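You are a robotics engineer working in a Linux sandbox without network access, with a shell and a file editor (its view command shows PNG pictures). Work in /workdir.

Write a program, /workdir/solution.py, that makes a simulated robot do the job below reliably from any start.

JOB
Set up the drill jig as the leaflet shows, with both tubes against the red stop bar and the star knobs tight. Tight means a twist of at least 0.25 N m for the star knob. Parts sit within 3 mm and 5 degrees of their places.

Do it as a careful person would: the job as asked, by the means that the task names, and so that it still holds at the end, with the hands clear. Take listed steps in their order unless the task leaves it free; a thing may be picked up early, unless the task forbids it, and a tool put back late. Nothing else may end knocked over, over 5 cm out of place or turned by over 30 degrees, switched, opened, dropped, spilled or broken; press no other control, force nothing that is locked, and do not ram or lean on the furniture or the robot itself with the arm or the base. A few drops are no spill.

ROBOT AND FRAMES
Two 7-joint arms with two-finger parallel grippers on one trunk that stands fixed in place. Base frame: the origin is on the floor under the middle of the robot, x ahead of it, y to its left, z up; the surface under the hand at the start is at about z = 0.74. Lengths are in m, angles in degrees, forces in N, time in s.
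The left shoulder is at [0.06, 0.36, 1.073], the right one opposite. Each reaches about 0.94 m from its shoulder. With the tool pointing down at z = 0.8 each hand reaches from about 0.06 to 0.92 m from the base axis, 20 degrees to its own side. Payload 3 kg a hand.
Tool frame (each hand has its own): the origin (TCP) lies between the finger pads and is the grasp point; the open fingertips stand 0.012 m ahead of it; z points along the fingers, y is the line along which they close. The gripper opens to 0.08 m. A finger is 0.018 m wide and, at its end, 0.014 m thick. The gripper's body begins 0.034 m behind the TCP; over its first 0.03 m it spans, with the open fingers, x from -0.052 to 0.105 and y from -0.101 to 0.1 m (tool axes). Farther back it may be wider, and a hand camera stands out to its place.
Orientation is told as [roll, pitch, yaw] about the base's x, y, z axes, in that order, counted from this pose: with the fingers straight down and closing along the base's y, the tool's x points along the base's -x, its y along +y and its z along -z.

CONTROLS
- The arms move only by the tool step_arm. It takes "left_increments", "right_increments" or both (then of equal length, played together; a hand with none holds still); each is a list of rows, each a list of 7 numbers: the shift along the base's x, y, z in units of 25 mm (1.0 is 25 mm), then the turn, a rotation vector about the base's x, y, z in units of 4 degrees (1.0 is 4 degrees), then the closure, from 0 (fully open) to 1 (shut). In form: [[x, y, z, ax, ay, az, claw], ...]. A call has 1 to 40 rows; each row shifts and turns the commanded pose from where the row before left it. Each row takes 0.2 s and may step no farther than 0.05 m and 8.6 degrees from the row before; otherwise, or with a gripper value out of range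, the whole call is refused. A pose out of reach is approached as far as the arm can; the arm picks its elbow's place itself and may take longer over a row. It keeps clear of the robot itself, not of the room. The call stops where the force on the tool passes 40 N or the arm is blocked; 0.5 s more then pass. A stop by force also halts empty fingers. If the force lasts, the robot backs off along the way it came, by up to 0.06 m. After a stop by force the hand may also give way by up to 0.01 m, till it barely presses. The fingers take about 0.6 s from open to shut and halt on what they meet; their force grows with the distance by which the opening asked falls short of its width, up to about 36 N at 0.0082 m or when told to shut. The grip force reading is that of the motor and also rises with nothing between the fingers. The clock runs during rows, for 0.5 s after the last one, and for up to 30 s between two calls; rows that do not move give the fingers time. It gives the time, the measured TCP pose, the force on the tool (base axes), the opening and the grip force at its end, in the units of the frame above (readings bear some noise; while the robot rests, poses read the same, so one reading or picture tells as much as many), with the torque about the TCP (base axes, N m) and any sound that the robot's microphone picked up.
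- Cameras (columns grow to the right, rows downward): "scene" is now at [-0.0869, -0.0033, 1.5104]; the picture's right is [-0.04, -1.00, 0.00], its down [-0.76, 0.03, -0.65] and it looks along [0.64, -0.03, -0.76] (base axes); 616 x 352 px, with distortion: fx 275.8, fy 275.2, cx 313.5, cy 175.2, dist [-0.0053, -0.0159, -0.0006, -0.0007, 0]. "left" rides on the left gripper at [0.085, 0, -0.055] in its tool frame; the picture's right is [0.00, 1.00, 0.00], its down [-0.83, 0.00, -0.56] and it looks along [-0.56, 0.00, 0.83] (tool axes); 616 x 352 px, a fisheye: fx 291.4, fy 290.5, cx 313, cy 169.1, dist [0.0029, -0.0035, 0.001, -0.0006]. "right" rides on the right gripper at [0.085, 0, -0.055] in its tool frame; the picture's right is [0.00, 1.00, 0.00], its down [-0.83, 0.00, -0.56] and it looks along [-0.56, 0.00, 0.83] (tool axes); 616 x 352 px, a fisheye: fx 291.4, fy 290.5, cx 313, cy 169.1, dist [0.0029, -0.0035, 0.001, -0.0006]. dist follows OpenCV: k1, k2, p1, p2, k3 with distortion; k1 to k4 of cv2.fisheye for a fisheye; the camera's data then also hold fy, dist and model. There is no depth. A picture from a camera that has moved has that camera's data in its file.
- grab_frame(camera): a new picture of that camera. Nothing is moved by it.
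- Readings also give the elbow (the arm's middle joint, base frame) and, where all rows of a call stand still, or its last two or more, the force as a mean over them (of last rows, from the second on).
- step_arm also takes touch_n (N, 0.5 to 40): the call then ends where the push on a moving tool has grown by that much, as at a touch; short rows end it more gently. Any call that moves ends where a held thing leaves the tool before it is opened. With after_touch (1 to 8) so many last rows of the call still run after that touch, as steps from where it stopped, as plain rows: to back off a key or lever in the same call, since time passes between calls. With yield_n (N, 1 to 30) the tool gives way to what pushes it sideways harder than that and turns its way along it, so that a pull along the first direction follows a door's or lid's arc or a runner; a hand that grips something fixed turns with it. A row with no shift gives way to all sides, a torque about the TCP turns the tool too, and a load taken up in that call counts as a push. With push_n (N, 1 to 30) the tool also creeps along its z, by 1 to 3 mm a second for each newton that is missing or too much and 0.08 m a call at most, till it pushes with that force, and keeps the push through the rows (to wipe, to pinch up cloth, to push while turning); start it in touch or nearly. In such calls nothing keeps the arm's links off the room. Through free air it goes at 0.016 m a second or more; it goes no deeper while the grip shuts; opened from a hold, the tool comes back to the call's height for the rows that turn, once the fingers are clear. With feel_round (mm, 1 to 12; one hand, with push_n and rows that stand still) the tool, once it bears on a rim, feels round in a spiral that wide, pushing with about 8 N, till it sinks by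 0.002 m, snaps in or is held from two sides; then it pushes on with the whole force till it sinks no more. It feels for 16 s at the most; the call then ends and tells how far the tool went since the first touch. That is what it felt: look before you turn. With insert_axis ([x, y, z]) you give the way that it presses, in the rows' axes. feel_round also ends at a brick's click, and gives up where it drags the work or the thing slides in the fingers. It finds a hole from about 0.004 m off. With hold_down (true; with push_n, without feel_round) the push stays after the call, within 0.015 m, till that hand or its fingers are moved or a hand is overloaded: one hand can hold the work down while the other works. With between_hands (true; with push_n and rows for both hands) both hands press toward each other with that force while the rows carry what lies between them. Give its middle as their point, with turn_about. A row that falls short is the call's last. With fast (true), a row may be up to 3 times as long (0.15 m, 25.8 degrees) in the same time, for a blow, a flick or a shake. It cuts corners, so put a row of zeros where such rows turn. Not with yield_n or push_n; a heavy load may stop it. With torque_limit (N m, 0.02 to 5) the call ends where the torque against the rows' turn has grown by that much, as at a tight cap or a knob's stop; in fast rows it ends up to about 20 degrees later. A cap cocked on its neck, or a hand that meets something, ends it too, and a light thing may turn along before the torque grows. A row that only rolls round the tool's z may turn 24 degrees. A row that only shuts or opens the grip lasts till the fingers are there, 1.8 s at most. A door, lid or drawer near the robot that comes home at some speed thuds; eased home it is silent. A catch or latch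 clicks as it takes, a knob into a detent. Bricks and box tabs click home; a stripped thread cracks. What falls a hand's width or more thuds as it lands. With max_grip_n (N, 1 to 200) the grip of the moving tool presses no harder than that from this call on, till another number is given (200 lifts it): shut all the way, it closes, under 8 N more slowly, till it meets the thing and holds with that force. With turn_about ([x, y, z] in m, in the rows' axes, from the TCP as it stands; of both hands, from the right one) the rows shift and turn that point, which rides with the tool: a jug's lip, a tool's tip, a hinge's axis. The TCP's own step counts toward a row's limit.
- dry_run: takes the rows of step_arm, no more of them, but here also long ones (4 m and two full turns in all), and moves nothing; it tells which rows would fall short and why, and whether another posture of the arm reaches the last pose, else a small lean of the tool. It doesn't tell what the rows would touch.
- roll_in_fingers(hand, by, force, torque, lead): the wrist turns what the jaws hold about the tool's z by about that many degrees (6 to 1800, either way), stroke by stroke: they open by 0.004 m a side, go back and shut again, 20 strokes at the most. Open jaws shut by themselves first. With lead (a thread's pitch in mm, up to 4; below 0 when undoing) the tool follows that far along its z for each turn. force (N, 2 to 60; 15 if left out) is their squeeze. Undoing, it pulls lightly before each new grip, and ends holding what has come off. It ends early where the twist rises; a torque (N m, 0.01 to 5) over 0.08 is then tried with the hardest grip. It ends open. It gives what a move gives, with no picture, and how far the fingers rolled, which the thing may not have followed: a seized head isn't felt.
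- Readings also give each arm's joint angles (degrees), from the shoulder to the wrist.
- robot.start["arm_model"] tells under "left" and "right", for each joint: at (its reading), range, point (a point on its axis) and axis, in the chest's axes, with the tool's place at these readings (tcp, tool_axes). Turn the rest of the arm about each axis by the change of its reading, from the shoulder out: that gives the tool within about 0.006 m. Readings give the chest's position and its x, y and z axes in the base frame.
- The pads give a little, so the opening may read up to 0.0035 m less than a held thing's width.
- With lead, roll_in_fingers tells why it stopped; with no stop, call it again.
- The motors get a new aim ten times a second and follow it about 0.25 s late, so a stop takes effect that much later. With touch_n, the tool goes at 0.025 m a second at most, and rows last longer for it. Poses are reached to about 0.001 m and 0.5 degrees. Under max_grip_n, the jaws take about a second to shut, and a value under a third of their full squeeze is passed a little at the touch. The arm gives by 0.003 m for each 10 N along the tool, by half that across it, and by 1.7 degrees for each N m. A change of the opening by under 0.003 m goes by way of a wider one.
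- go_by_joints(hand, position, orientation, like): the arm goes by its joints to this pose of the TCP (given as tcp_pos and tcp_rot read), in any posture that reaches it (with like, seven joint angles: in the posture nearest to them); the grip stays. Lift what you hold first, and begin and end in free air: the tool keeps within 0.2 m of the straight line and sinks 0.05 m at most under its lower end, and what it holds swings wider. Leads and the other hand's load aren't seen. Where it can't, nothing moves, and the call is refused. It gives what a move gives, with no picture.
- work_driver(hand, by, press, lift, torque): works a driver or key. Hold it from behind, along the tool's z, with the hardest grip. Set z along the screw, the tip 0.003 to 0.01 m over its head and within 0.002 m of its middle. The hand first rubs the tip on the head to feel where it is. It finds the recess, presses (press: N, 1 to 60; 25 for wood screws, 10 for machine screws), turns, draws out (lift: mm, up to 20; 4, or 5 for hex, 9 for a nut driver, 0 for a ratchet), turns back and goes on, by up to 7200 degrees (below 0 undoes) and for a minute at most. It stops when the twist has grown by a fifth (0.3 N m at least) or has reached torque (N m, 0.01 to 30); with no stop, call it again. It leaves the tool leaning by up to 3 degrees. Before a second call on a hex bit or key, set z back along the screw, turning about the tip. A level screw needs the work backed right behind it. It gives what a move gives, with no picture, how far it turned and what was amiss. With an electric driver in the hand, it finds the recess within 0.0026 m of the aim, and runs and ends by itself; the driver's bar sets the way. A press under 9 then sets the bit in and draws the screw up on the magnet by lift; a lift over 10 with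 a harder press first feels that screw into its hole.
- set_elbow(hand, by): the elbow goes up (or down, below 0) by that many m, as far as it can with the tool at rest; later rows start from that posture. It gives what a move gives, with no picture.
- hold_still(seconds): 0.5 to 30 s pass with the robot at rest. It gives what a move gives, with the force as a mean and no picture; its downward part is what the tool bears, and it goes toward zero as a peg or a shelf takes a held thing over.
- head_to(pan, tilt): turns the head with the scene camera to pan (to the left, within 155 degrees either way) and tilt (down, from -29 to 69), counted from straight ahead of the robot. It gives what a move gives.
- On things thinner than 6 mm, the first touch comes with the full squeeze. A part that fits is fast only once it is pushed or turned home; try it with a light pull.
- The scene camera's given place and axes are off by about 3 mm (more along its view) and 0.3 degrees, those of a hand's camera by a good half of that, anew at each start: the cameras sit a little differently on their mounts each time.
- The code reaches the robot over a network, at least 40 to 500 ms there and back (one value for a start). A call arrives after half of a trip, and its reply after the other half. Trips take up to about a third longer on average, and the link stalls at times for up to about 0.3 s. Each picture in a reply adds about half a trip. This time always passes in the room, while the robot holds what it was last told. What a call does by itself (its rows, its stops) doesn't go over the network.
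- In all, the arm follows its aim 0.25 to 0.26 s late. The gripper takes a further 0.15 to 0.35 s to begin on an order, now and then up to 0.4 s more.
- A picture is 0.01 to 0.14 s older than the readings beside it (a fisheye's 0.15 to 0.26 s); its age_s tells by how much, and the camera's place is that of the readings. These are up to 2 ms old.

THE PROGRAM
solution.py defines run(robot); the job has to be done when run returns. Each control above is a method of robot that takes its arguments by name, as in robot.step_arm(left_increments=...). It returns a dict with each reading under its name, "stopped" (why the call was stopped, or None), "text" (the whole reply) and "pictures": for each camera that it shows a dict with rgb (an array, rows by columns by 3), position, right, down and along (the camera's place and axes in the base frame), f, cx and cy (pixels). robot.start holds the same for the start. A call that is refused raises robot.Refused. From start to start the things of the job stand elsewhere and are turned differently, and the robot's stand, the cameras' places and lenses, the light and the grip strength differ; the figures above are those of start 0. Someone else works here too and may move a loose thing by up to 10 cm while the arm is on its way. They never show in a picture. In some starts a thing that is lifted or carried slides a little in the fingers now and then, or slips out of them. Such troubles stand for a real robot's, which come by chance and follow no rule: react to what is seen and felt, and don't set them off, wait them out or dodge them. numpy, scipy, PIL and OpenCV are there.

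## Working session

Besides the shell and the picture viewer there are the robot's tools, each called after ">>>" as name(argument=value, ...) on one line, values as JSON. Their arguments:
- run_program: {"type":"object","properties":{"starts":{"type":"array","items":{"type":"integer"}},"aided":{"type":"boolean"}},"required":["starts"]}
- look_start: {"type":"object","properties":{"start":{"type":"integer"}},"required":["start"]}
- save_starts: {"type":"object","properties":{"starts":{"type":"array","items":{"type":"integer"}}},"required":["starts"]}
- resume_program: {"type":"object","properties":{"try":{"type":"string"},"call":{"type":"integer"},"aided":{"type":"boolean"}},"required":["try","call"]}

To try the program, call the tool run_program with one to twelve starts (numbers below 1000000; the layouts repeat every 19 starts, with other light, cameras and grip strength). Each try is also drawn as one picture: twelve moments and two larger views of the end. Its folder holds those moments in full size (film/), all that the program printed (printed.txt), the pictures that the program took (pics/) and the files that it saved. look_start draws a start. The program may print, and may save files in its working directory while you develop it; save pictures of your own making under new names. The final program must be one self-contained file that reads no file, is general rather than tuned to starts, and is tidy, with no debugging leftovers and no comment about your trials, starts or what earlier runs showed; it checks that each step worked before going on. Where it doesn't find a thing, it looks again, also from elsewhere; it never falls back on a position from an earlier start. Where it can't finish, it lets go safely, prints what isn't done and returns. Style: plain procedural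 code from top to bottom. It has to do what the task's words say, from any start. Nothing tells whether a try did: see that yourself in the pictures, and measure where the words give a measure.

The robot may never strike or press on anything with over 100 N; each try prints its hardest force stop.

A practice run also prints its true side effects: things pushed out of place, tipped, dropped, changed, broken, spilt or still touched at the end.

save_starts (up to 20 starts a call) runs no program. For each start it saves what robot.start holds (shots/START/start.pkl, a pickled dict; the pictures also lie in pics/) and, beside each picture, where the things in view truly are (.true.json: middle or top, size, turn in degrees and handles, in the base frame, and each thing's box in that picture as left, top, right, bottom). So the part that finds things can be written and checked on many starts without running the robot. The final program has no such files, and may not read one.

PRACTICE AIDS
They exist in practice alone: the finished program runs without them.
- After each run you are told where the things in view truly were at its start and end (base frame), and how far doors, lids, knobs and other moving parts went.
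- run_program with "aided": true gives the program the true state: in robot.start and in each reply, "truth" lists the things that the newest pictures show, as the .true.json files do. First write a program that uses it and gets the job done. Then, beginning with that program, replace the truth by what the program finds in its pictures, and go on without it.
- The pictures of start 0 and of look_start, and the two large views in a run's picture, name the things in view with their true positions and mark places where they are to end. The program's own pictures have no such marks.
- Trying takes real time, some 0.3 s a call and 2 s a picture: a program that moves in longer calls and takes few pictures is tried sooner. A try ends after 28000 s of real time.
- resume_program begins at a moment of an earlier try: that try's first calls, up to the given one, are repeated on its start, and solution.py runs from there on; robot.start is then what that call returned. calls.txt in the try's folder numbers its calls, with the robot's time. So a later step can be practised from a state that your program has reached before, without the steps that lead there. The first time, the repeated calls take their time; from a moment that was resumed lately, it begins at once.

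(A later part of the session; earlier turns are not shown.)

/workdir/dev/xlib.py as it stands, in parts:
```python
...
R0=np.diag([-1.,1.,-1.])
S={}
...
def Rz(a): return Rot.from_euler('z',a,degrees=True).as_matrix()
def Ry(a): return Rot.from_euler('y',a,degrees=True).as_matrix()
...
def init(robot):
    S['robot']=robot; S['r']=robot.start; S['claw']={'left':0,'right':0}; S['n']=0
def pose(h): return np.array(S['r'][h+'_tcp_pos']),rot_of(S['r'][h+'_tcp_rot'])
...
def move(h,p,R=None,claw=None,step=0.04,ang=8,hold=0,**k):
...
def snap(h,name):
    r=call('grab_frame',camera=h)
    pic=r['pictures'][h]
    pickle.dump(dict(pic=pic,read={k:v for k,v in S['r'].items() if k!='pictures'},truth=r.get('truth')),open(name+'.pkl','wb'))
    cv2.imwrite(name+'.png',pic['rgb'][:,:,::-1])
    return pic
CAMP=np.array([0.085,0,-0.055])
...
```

```bash
cd /workdir; ls runs/003_start3 runs/003_start3/*/ | head -80; cat runs/003_start3/calls.txt | head -5; python3 -c "
import cv2,numpy as np
d='runs/003_start3/'
im=cv2.imread(d+'leaf_all.png')[::-1,::-1]
cv2.imwrite('my/leaf_all.png',cv2.resize(im,None,fx=3,fy=3,interpolation=cv2.INTER_CUBIC))
"
```

```text
runs/003_start3:
calls.txt
film
film.png
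leaf_00.pkl
leaf_00.png
leaf_01.pkl
leaf_01.png
leaf_02.pkl
leaf_02.png
leaf_03.pkl
leaf_03.png
leaf_04.pkl
leaf_04.png
leaf_05.pkl
leaf_05.png
leaf_06.pkl
leaf_06.png
leaf_07.pkl
leaf_07.png
leaf_08.pkl
leaf_08.png
leaf_09.pkl
leaf_09.png
leaf_10.pkl
leaf_10.png
leaf_11.pkl
leaf_11.png
leaf_all.pkl
leaf_all.png
pics
printed.txt
solution.py

runs/003_start3/film/:
00_0s.png
01_0s.png
02_6s.png
03_6s.png
04_14s.png
05_14s.png
06_20s.png
07_20s.png
08_25s.png
09_25s.png
10_29s.png
11_29s.png

runs/003_start3/pics/:
000_left.json
000_left.png
000_right.json
000_right.png
000_scene.json
000_scene.png
003_left.json
003_left.png
006_left.json
006_left.png
008_left.json
008_left.png
010_left.json
010_left.png
012_left.json
012_left.png
015_left.json
015_left.png
017_left.json
017_left.png
019_left.json
019_left.png
022_left.json
022_left.png
024_left.json
024_left.png
026_left.json
026_left.png
029_left.json
029_left.png
031_left.json
1 2.0 s step_arm
2 3.9 s step_arm
3 4.0 s grab_frame
4 6.0 s step_arm
5 6.1 s grab_frame
```

View /workdir/my/leaf_all.png

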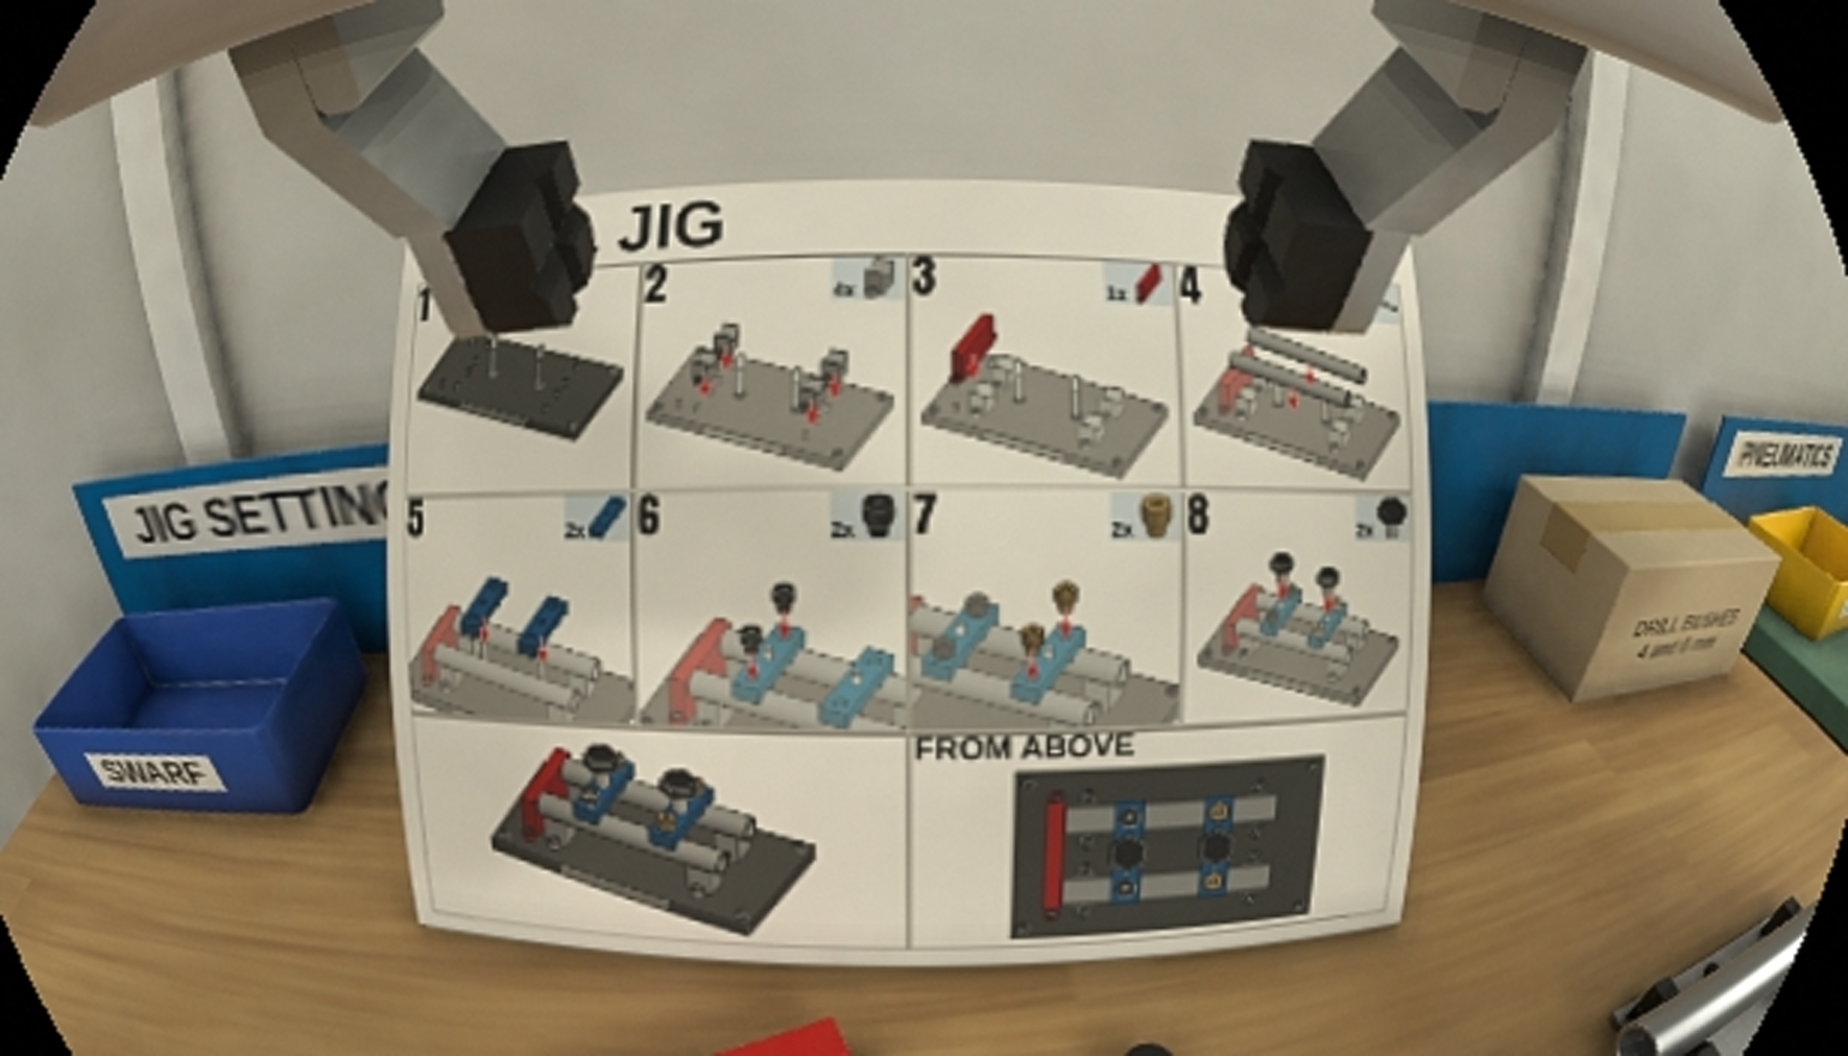

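```bash
cd /workdir; python3 -c "
import cv2,numpy as np
d='runs/003_start3/'
ims=[cv2.resize(cv2.imread(d+'leaf_%02d.png'%i)[::-1,::-1][60:330,150:460],None,fx=1.6,fy=1.6,interpolation=cv2.INTER_CUBIC) for i in range(12)]
cv2.imwrite('my/leaf_c.png',np.vstack([np.hstack(ims[i*4:i*4+4]) for i in range(3)]))
"
```

```text
(no output)
```

View /workdir/my/leaf_c.png

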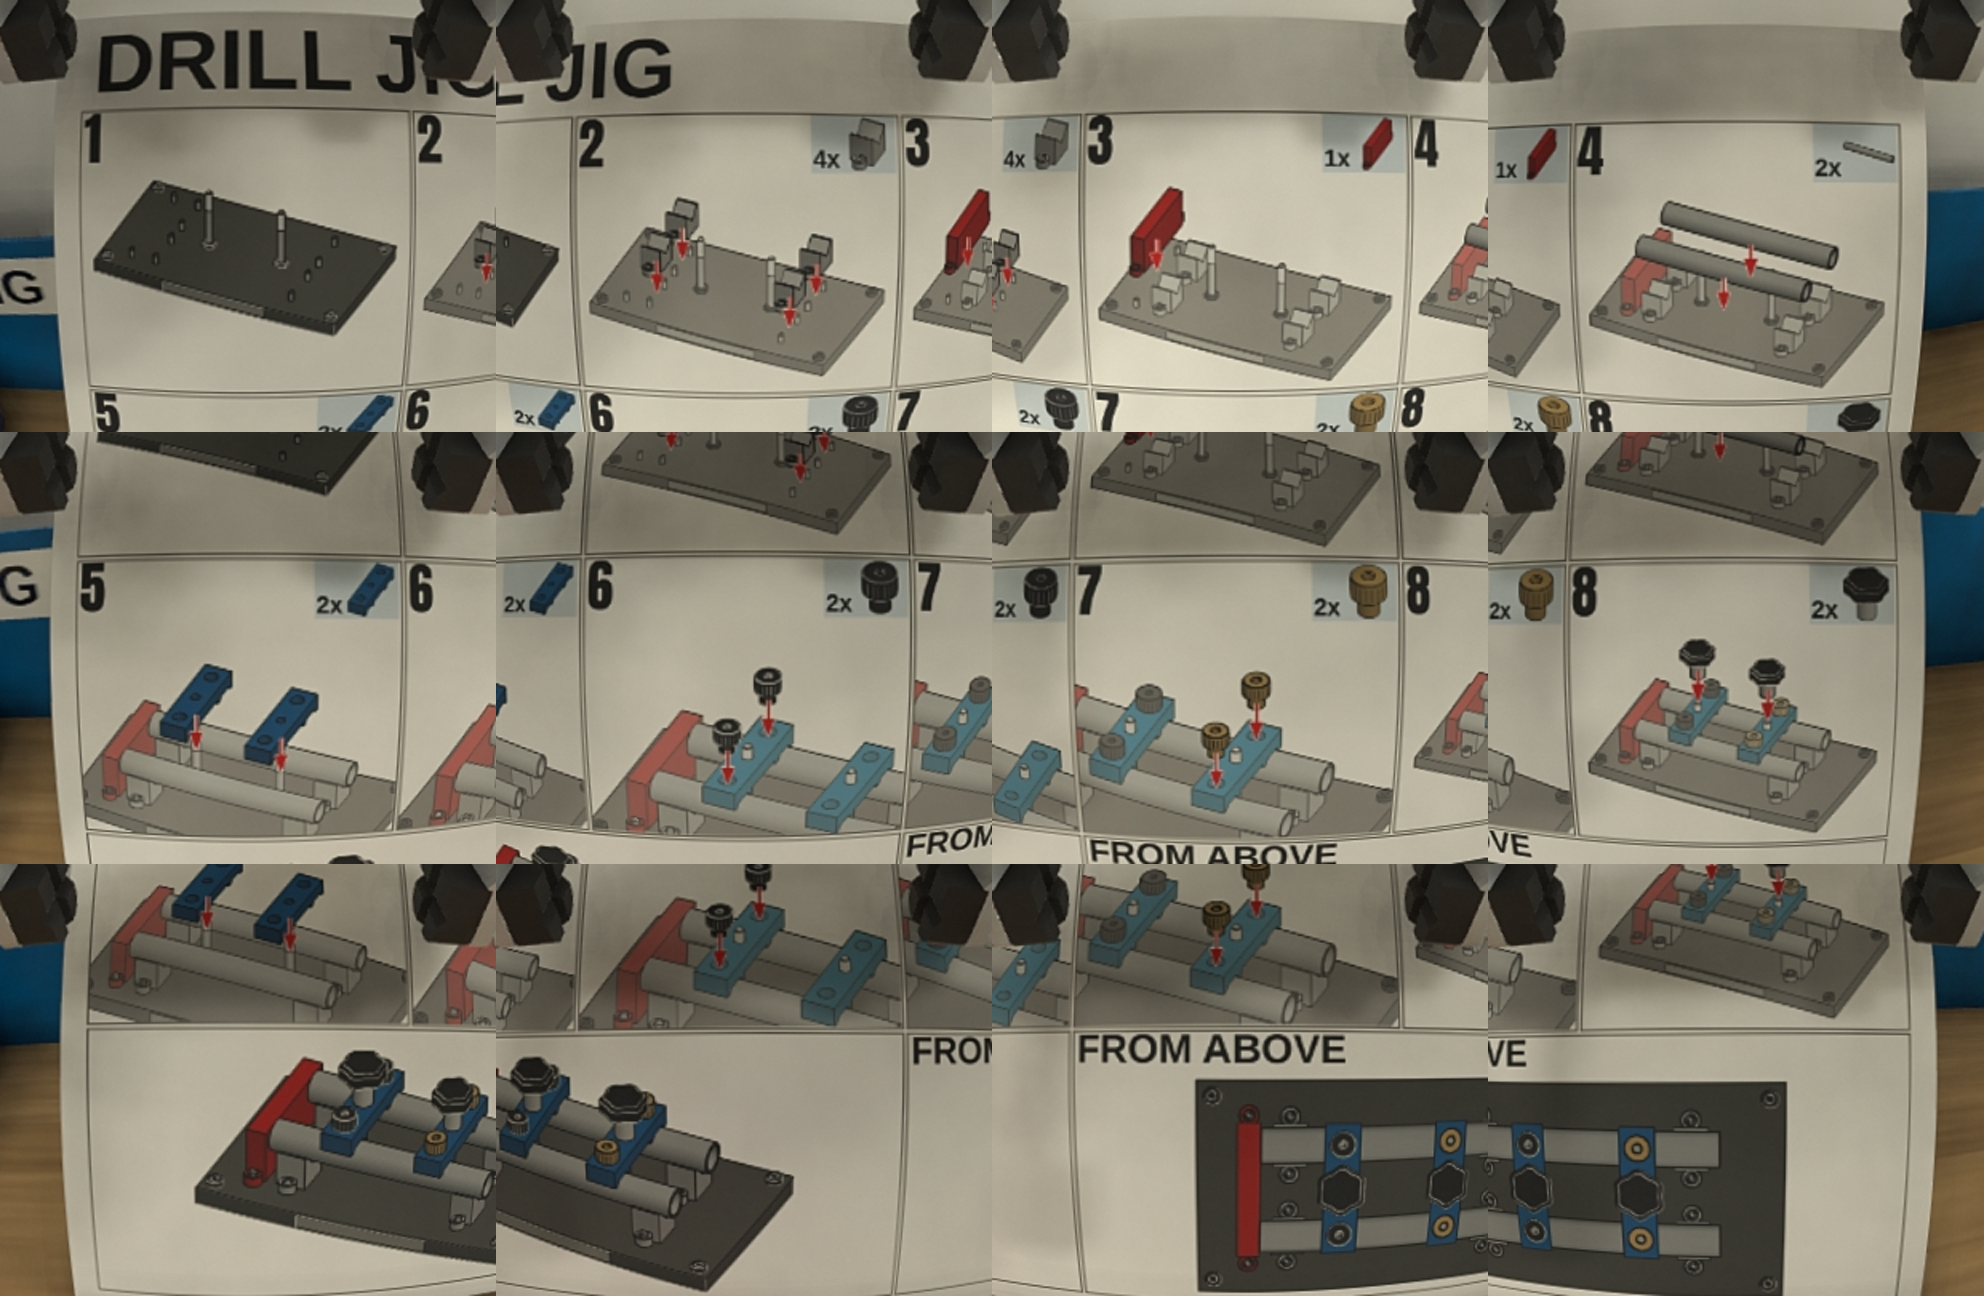

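```bash
cd /workdir; cat > dev/vis.py <<'EOF'
import numpy as np, cv2, pickle, json
def project(pic,P):
    P=np.asarray(P,float); d=P-np.asarray(pic['position'])
    x=d@np.asarray(pic['right']); y=d@np.asarray(pic['down']); z=d@np.asarray(pic['along'])
    k=pic['dist']
    if pic['model']=='fisheye':
        r=np.hypot(x,y)+1e-12; th=np.arctan2(r,z); t2=th*th
        s=th*(1+t2*(k[0]+t2*(k[1]+t2*(k[2]+t2*k[3]))))/r
        u,v=x*s,y*s
    else:
        z=np.maximum(z,1e-3); a,b=x/z,y/z; r2=np.minimum(a*a+b*b,3); g=1+r2*(k[0]+r2*(k[1]+r2*k[4]))
        u=a*g+2*k[2]*a*b+k[3]*(r2+2*a*a); v=b*g+k[2]*(r2+2*b*b)+2*k[3]*a*b
    return np.stack([pic['cx']+pic['f']*u,pic['cy']+pic['fy']*v],-1)
def rays(pic,uv):
    uv=np.asarray(uv,float); u=(uv[...,0]-pic['cx'])/pic['f']; v=(uv[...,1]-pic['cy'])/pic['fy']; k=pic['dist']
    if pic['model']=='fisheye':
        rd=np.hypot(u,v)+1e-12; th=rd.copy()
        for _ in range(5):
            t2=th*th; th=rd/(1+t2*(k[0]+t2*(k[1]+t2*(k[2]+t2*k[3]))))
        x,y,z=u/rd*np.sin(th),v/rd*np.sin(th),np.cos(th)
    else:
        a,b=u.copy(),v.copy()
        for _ in range(6):
            r2=a*a+b*b; g=1+r2*(k[0]+r2*(k[1]+r2*k[4]))
            a,b=(u-2*k[2]*a*b-k[3]*(r2+2*a*a))/g,(v-k[2]*(r2+2*b*b)-2*k[3]*a*b)/g
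        n=np.sqrt(a*a+b*b+1); x,y,z=a/n,b/n,1/n
    return x[...,None]*pic['right']+y[...,None]*pic['down']+z[...,None]*pic['along']
def on_plane(pic,uv,z):
    d=rays(pic,uv); c=np.asarray(pic['position']); return c+d*((z-c[2])/d[...,2])[...,None]
def ortho(pic,c,half,res,z,grid=None):
    hx,hy=half if np.ndim(half) else (half,half)
    xs=c[0]+hx-np.arange(int(2*hx/res))*res; ys=c[1]+hy-np.arange(int(2*hy/res))*res
    P=np.stack([*np.meshgrid(xs,ys,indexing='ij'),np.full((len(xs),len(ys)),z)],-1)
    uv=project(pic,P).astype(np.float32)
    im=cv2.remap(np.ascontiguousarray(pic['rgb'][:,:,::-1]),uv[...,0],uv[...,1],cv2.INTER_CUBIC)
    if grid:
        for x in np.arange(np.ceil(xs[-1]/grid)*grid,xs[0],grid):
            i=int(round((xs[0]-x)/res)); cv2.line(im,(0,i),(12,i),(0,255,255),1); cv2.putText(im,'%.0f'%(x*1000),(14,i+4),0,0.35,(0,255,255),1)
            for y in np.arange(np.ceil(ys[-1]/grid)*grid,ys[0],grid):
                j=int(round((ys[0]-y)/res)); cv2.circle(im,(j,i),1,(0,255,0),-1)
        for y in np.arange(np.ceil(ys[-1]/grid)*grid,ys[0],grid):
            j=int(round((ys[0]-y)/res)); cv2.line(im,(j,0),(j,10),(0,255,255),1); cv2.putText(im,'%.0f'%(y*1000),(j-10,22),0,0.35,(0,255,255),1)
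    return im
def load(p): return pickle.load(open(p,'rb'))
def truths(i):
    T={}
    for c in ['scene','left','right']:
        for t in json.load(open(f'/workdir/shots/{i}/pics/000_{c}.true.json'))['things']:
            T[(t['name'],tuple(t['centre']))]=t
    return list(T.values())
def tile(ims,n):
    h=max(i.shape[0] for i in ims); w=max(i.shape[1] for i in ims)
    ims=[cv2.copyMakeBorder(i,0,h-i.shape[0],0,w-i.shape[1],0) for i in ims]
    while len(ims)%n: ims.append(ims[0]*0)
    return np.vstack([np.hstack(ims[i:i+n]) for i in range(0,len(ims),n)])
EOF
python3 -c "
import sys; sys.path.insert(0,'dev')
from vis import *
s=load('shots/3/start.pkl')
ims=[ortho(s['pictures'][c],(0.5,0.05),(0.33,0.6),0.0012,0.752,0.05) for c in ('scene','left')]
cv2.imwrite('my/o.png',tile(ims,2))
"
```

```text
(no output)
```

View /workdir/my/o.png

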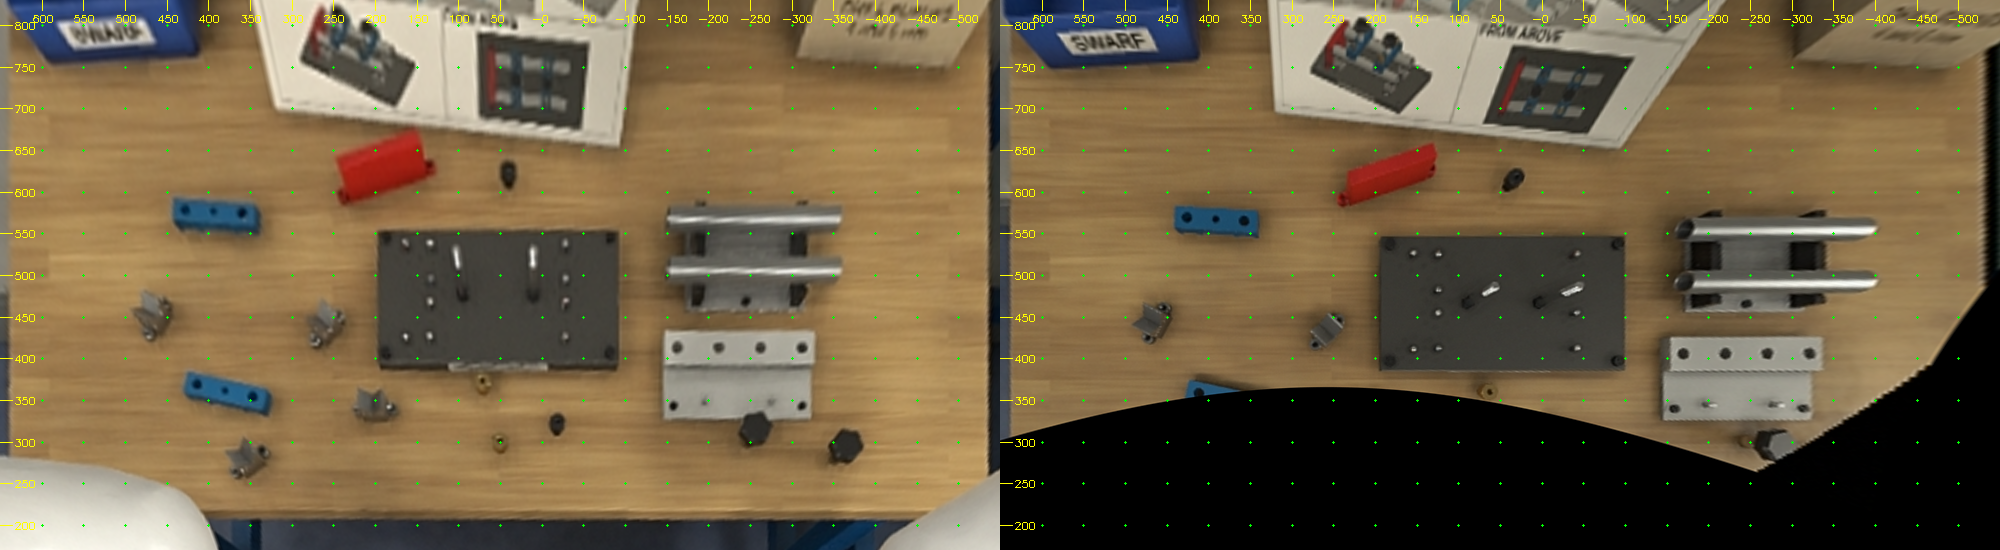

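```bash
cd /workdir; cat dev/xlib.py > solution.py; cat >> solution.py <<'EOF'
ALONG=np.array([-0.5623,0,0.8269])
def view(h,p,dist,yaw,pitch,name):
    R=Rz(yaw)@Ry(pitch)@R0
    c=np.array(p)-R@ALONG*dist
    t=c-R@CAMP
    p0,_=pose(h)
    if np.linalg.norm(t[:2]-p0[:2])>0.05:
        move(h,[p0[0],p0[1],max(p0[2],0.9)])
        move(h,[t[0],t[1],max(t[2],0.9)],R)
    move(h,t,R,hold=2)
    print(name,np.round(pose(h)[0]-t,4),S['r'][h+'_tcp_rot'],S['r'][h+'_joint angles'])
    snap(h,name)
def run(robot):
    init(robot)
    move('right',[0.40,-0.45,1.1])
    h='left'
    view(h,[0.47,0.05,0.755],0.26,0,34,'plate_top')
    view(h,[0.47,0.14,0.755],0.16,0,34,'plate_topL')
    view(h,[0.47,-0.02,0.755],0.18,0,34,'plate_topR')
    view(h,[0.47,0.14,0.755],0.16,0,0,'plate_obL')
    view(h,[0.47,0.04,0.785],0.17,0,-15,'plate_obM')
    view(h,[0.47,0.14,0.765],0.16,-90,-20,'plate_sideL')
    view(h,[0.47,0.09,0.80],0.15,-90,-20,'plate_sideS')
    view(h,[0.34,0.2,0.755],0.14,0,34,'saddle_top')
    view(h,[0.34,0.2,0.755],0.14,0,-20,'saddle_a')
    view(h,[0.34,0.2,0.755],0.14,-90,-20,'saddle_b')
    view(h,[0.34,0.2,0.755],0.14,-45,0,'saddle_c')
    view(h,[0.357,0.377,0.748],0.14,-12,34,'strap_top')
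    view(h,[0.57,0.391,0.748],0.14,-3,-25,'strap_a')
    view(h,[0.57,0.391,0.748],0.14,-93,-15,'strap_b')
    view(h,[0.617,0.186,0.76],0.16,19,34,'bar_top')
    view(h,[0.617,0.186,0.76],0.17,19,-15,'bar_a')
    move(h,[0.45,0.4,1.05],R0)
    h='right'
    view(h,[0.316,-0.021,0.751],0.13,0,34,'bush_top')
    view(h,[0.316,-0.021,0.751],0.13,60,-20,'bush_a')
    view(h,[0.294,0.048,0.751],0.13,60,-20,'brass_a')
    view(h,[0.294,0.048,0.751],0.13,0,34,'brass_top')
    view(h,[0.284,-0.36,0.76],0.14,0,34,'knob_top')
    view(h,[0.284,-0.36,0.76],0.14,60,-30,'knob_a')
    view(h,[0.38,-0.235,0.76],0.17,0,34,'rack_top')
    view(h,[0.38,-0.235,0.76],0.2,90,-15,'rack_a')
    view(h,[0.52,-0.25,0.76],0.17,0,34,'tube_top')
    view(h,[0.52,-0.32,0.76],0.17,90,-20,'tube_a')
    move(h,[0.45,-0.4,1.05],R0)
EOF
```

```text
(no output)
```

>>> run_program(starts=[3], aided=true)

```text
start 3: the program ran to its end; ended at 130 s after 97 calls; force stops 1, the hardest at 40 N; side effects: none; picture: runs/004_start3/film.png
truly, at the start (base frame, m): tube saddle middle [0.34, 0.2, 0.755], turned -180.0 degrees; tube saddle middle [0.449, 0.465, 0.755], turned 62.0 degrees; tube saddle middle [0.276, 0.353, 0.755], turned 37.0 degrees; tube saddle middle [0.438, 0.259, 0.755], turned 46.0 degrees; stop bar middle [0.617, 0.186, 0.762], turned -161.0 degrees; undrilled tube middle [0.49, -0.25, 0.77], turned -90.0 degrees; undrilled tube middle [0.55, -0.25, 0.77], turned -90.0 degrees; clamp strap middle [0.357, 0.377, 0.748], turned 168.0 degrees; drill bush middle [0.616, 0.038, 0.751], turned -170.0 degrees; drill bush middle [0.316, -0.021, 0.751], turned -114.0 degrees; clamp strap middle [0.57, 0.391, 0.748], turned 177.0 degrees; drill bush middle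 [0.365, 0.069, 0.751], turned 112.0 degrees; drill bush middle [0.294, 0.048, 0.751], turned -5.0 degrees; star knob middle [0.304, -0.253, 0.758], turned 9.0 degrees; star knob middle [0.284, -0.36, 0.758], turned -10.0 degrees; leaflet middle [0.778, 0.102, 0.873], turned -96.0 degrees
truly, at the end (base frame, m): tube saddle middle [0.34, 0.2, 0.755], turned -180.0 degrees; tube saddle middle [0.449, 0.465, 0.755], turned 62.0 degrees; tube saddle middle [0.438, 0.259, 0.755], turned 46.0 degrees; stop bar middle [0.617, 0.186, 0.762], turned -161.0 degrees; undrilled tube middle [0.49, -0.25, 0.77], turned -90.0 degrees; undrilled tube middle [0.55, -0.25, 0.77], turned -90.0 degrees; drill bush middle [0.616, 0.038, 0.751], turned -170.0 degrees; drill bush middle [0.316, -0.021, 0.751], turned -114.0 degrees; clamp strap middle [0.57, 0.391, 0.748], turned 177.0 degrees; drill bush middle [0.365, 0.069, 0.751], turned 112.0 degrees; drill bush middle [0.294, 0.048, 0.751], turned -5.0 degrees; star knob middle [0.304, -0.253, 0.758], turned 9.0 degrees; star knob middle [0.284, -0.36, 0.758], turned -10.0 degrees
.8, 17.0, 92.8, 8.4, 75.0, 31.6]
STOP step_arm stopped in row 4 (left hand): the force on the tool passed its limit at 40 N (the readings are from after the stop); the commanded pose is now the measured one
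plate_obL [ 0.0002 -0.0011  0.0055] [0.0, 0.1, 0.0] [16.2, 12.2, 11.5, 144.7, -6.1, 23.5, 33.1]
plate_obM [-0.0014  0.0014 -0.0015] [-0.1, -14.7, 0.0] [25.9, 11.1, 12.0, 143.6, -39.4, 17.6, 74.4]
plate_sideL [-0.0001 -0.0011  0.001 ] [0.3, -19.8, -90.0] [6.4, 11.4, 18.3, 147.4, 48.1, 19.4, -111.2]
plate_sideS [-0.001   0.0015 -0.0004] [0.3, -20.3, -90.0] [9.8, 9.4, 20.8, 145.2, 43.4, 20.7, -100.2]
saddle_top [ 0.0002 -0.0006 -0.0002] [-0.5, 34.0, -0.6] [8.2, 18.1, 12.9, 141.2, 10.0, 53.5, 12.8]
saddle_a [-0.0001 -0.0002  0.0022] [-0.2, -19.7, 0.0] [-27.3, -71.1, 109.6, 169.1, 113.0, 49.1, -20.1]
saddle_b [-0.001   0.0011 -0.0016] [-0.3, -20.2, -89.9] [-52.1, -78.5, 99.0, 167.0, 111.6, 90.0, -130.7]
saddle_c [0.0014 0.0005 0.0003] [0.5, -0.1, -44.9] [-43.6, -80.3, 99.7, 160.3, 95.8, 77.1, -68.6]
strap_top [-0.0012 -0.0013  0.0004] [0.1, 34.2, -11.8] [-93.0, -80.1, 103.9, 137.8, 63.8, 90.8, -57.7]
strap_a [ 0.0003 -0.0012  0.0004] [0.2, -25.1, -3.0] [-94.6, -80.6, 105.9, 142.8, 121.5, 62.0, -69.7]
strap_b [-0.0009  0.0001 -0.0008] [-0.1, -15.0, -92.9] [-113.7, -81.3, 99.1, 125.6, 95.2, 90.8, -152.0]
bar_top [-0.0005  0.0015 -0.0012] [-0.2, 34.1, 19.1] [-125.5, -85.0, 99.1, 76.6, 81.9, 116.5, -2.2]
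bar_a [ 0.0008  0.0002 -0.    ] [0.0, -14.9, 18.9] [-80.4, -81.0, 100.6, 125.8, 90.5, 61.4, -7.0]
bush_top [0.0016 0.0005 0.002 ] [0.2, 33.9, -0.1] [27.5, 28.0, 14.0, 127.1, 19.3, 53.4, 26.2]
bush_a [0.0014 0.0002 0.0008] [-0.5, -19.9, 60.0] [42.3, 17.2, 8.8, 161.2, -0.8, -17.9, -8.8]
brass_a [-0.     -0.0009  0.0842] [-0.1, -19.9, 59.9] [-71.4, -4.7, 137.5, 155.3, 28.4, 1.6, -21.3]
brass_top [-0.0011  0.0016 -0.0006] [0.1, 33.8, 0.3] [-95.0, -38.9, 142.4, 117.7, 51.7, 69.2, 12.5]
knob_top [ 0.0011 -0.0002 -0.0007] [0.0, 34.0, -0.1] [-111.7, -19.1, 117.8, 155.8, 22.9, 53.0, -17.7]
knob_a [0.0289 0.0122 0.0856] [8.7, 5.7, 27.3] [-137.3, 55.9, 114.6, 173.6, -51.1, 63.4, 4.0]
rack_top [-0.001  -0.0006 -0.0011] [0.1, 33.9, 0.5] [-49.5, 34.1, 62.6, 135.9, -22.4, 64.6, 33.7]
rack_a [-0.0002  0.0005 -0.0007] [-0.1, -14.9, 90.0] [-24.4, -10.8, 39.5, 166.7, 52.1, 27.3, -123.2]
tube_top [ 0.0007 -0.0011 -0.0001] [0.2, 33.9, 0.4] [-25.8, 40.7, 40.0, 106.5, -17.3, 76.2, 23.6]
tube_a [ 0.0004  0.0018 -0.0005] [0.1, -20.0, 89.8] [-72.4, 31.3, 61.9, 143.4, -17.7, 26.7, -86.8]
```

```bash
cd /workdir; python3 -c "
import sys; sys.path.insert(0,'dev')
from vis import *
d='runs/004_start3/'
def crop(n,w=130,h=100,s=2.5):
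    im=cv2.imread(d+n+'.png')[::-1,::-1]
    im=im[183-h:183+h,303-w:303+w]
    im=(255*(im/255.)**0.7).astype(np.uint8)
    im=cv2.resize(im,None,fx=s,fy=s,interpolation=cv2.INTER_CUBIC); cv2.putText(im,n,(5,15),0,0.6,(0,255,255),1); return im
cv2.imwrite('my/a.png',tile([crop(n,95,80,2.6) for n in 'saddle_top saddle_a saddle_b saddle_c bush_top bush_a brass_top knob_top'.split()],4))
cv2.imwrite('my/b.png',tile([crop(n,165,110,2) for n in 'strap_top strap_a strap_b bar_top bar_a knob_a rack_top rack_a tube_a'.split()],3))
cv2.imwrite('my/c.png',tile([crop(n,220,160,1.5) for n in 'plate_top plate_topL plate_topR plate_obM plate_sideL plate_sideS'.split()],3))
"
```

```text
(no output)
```

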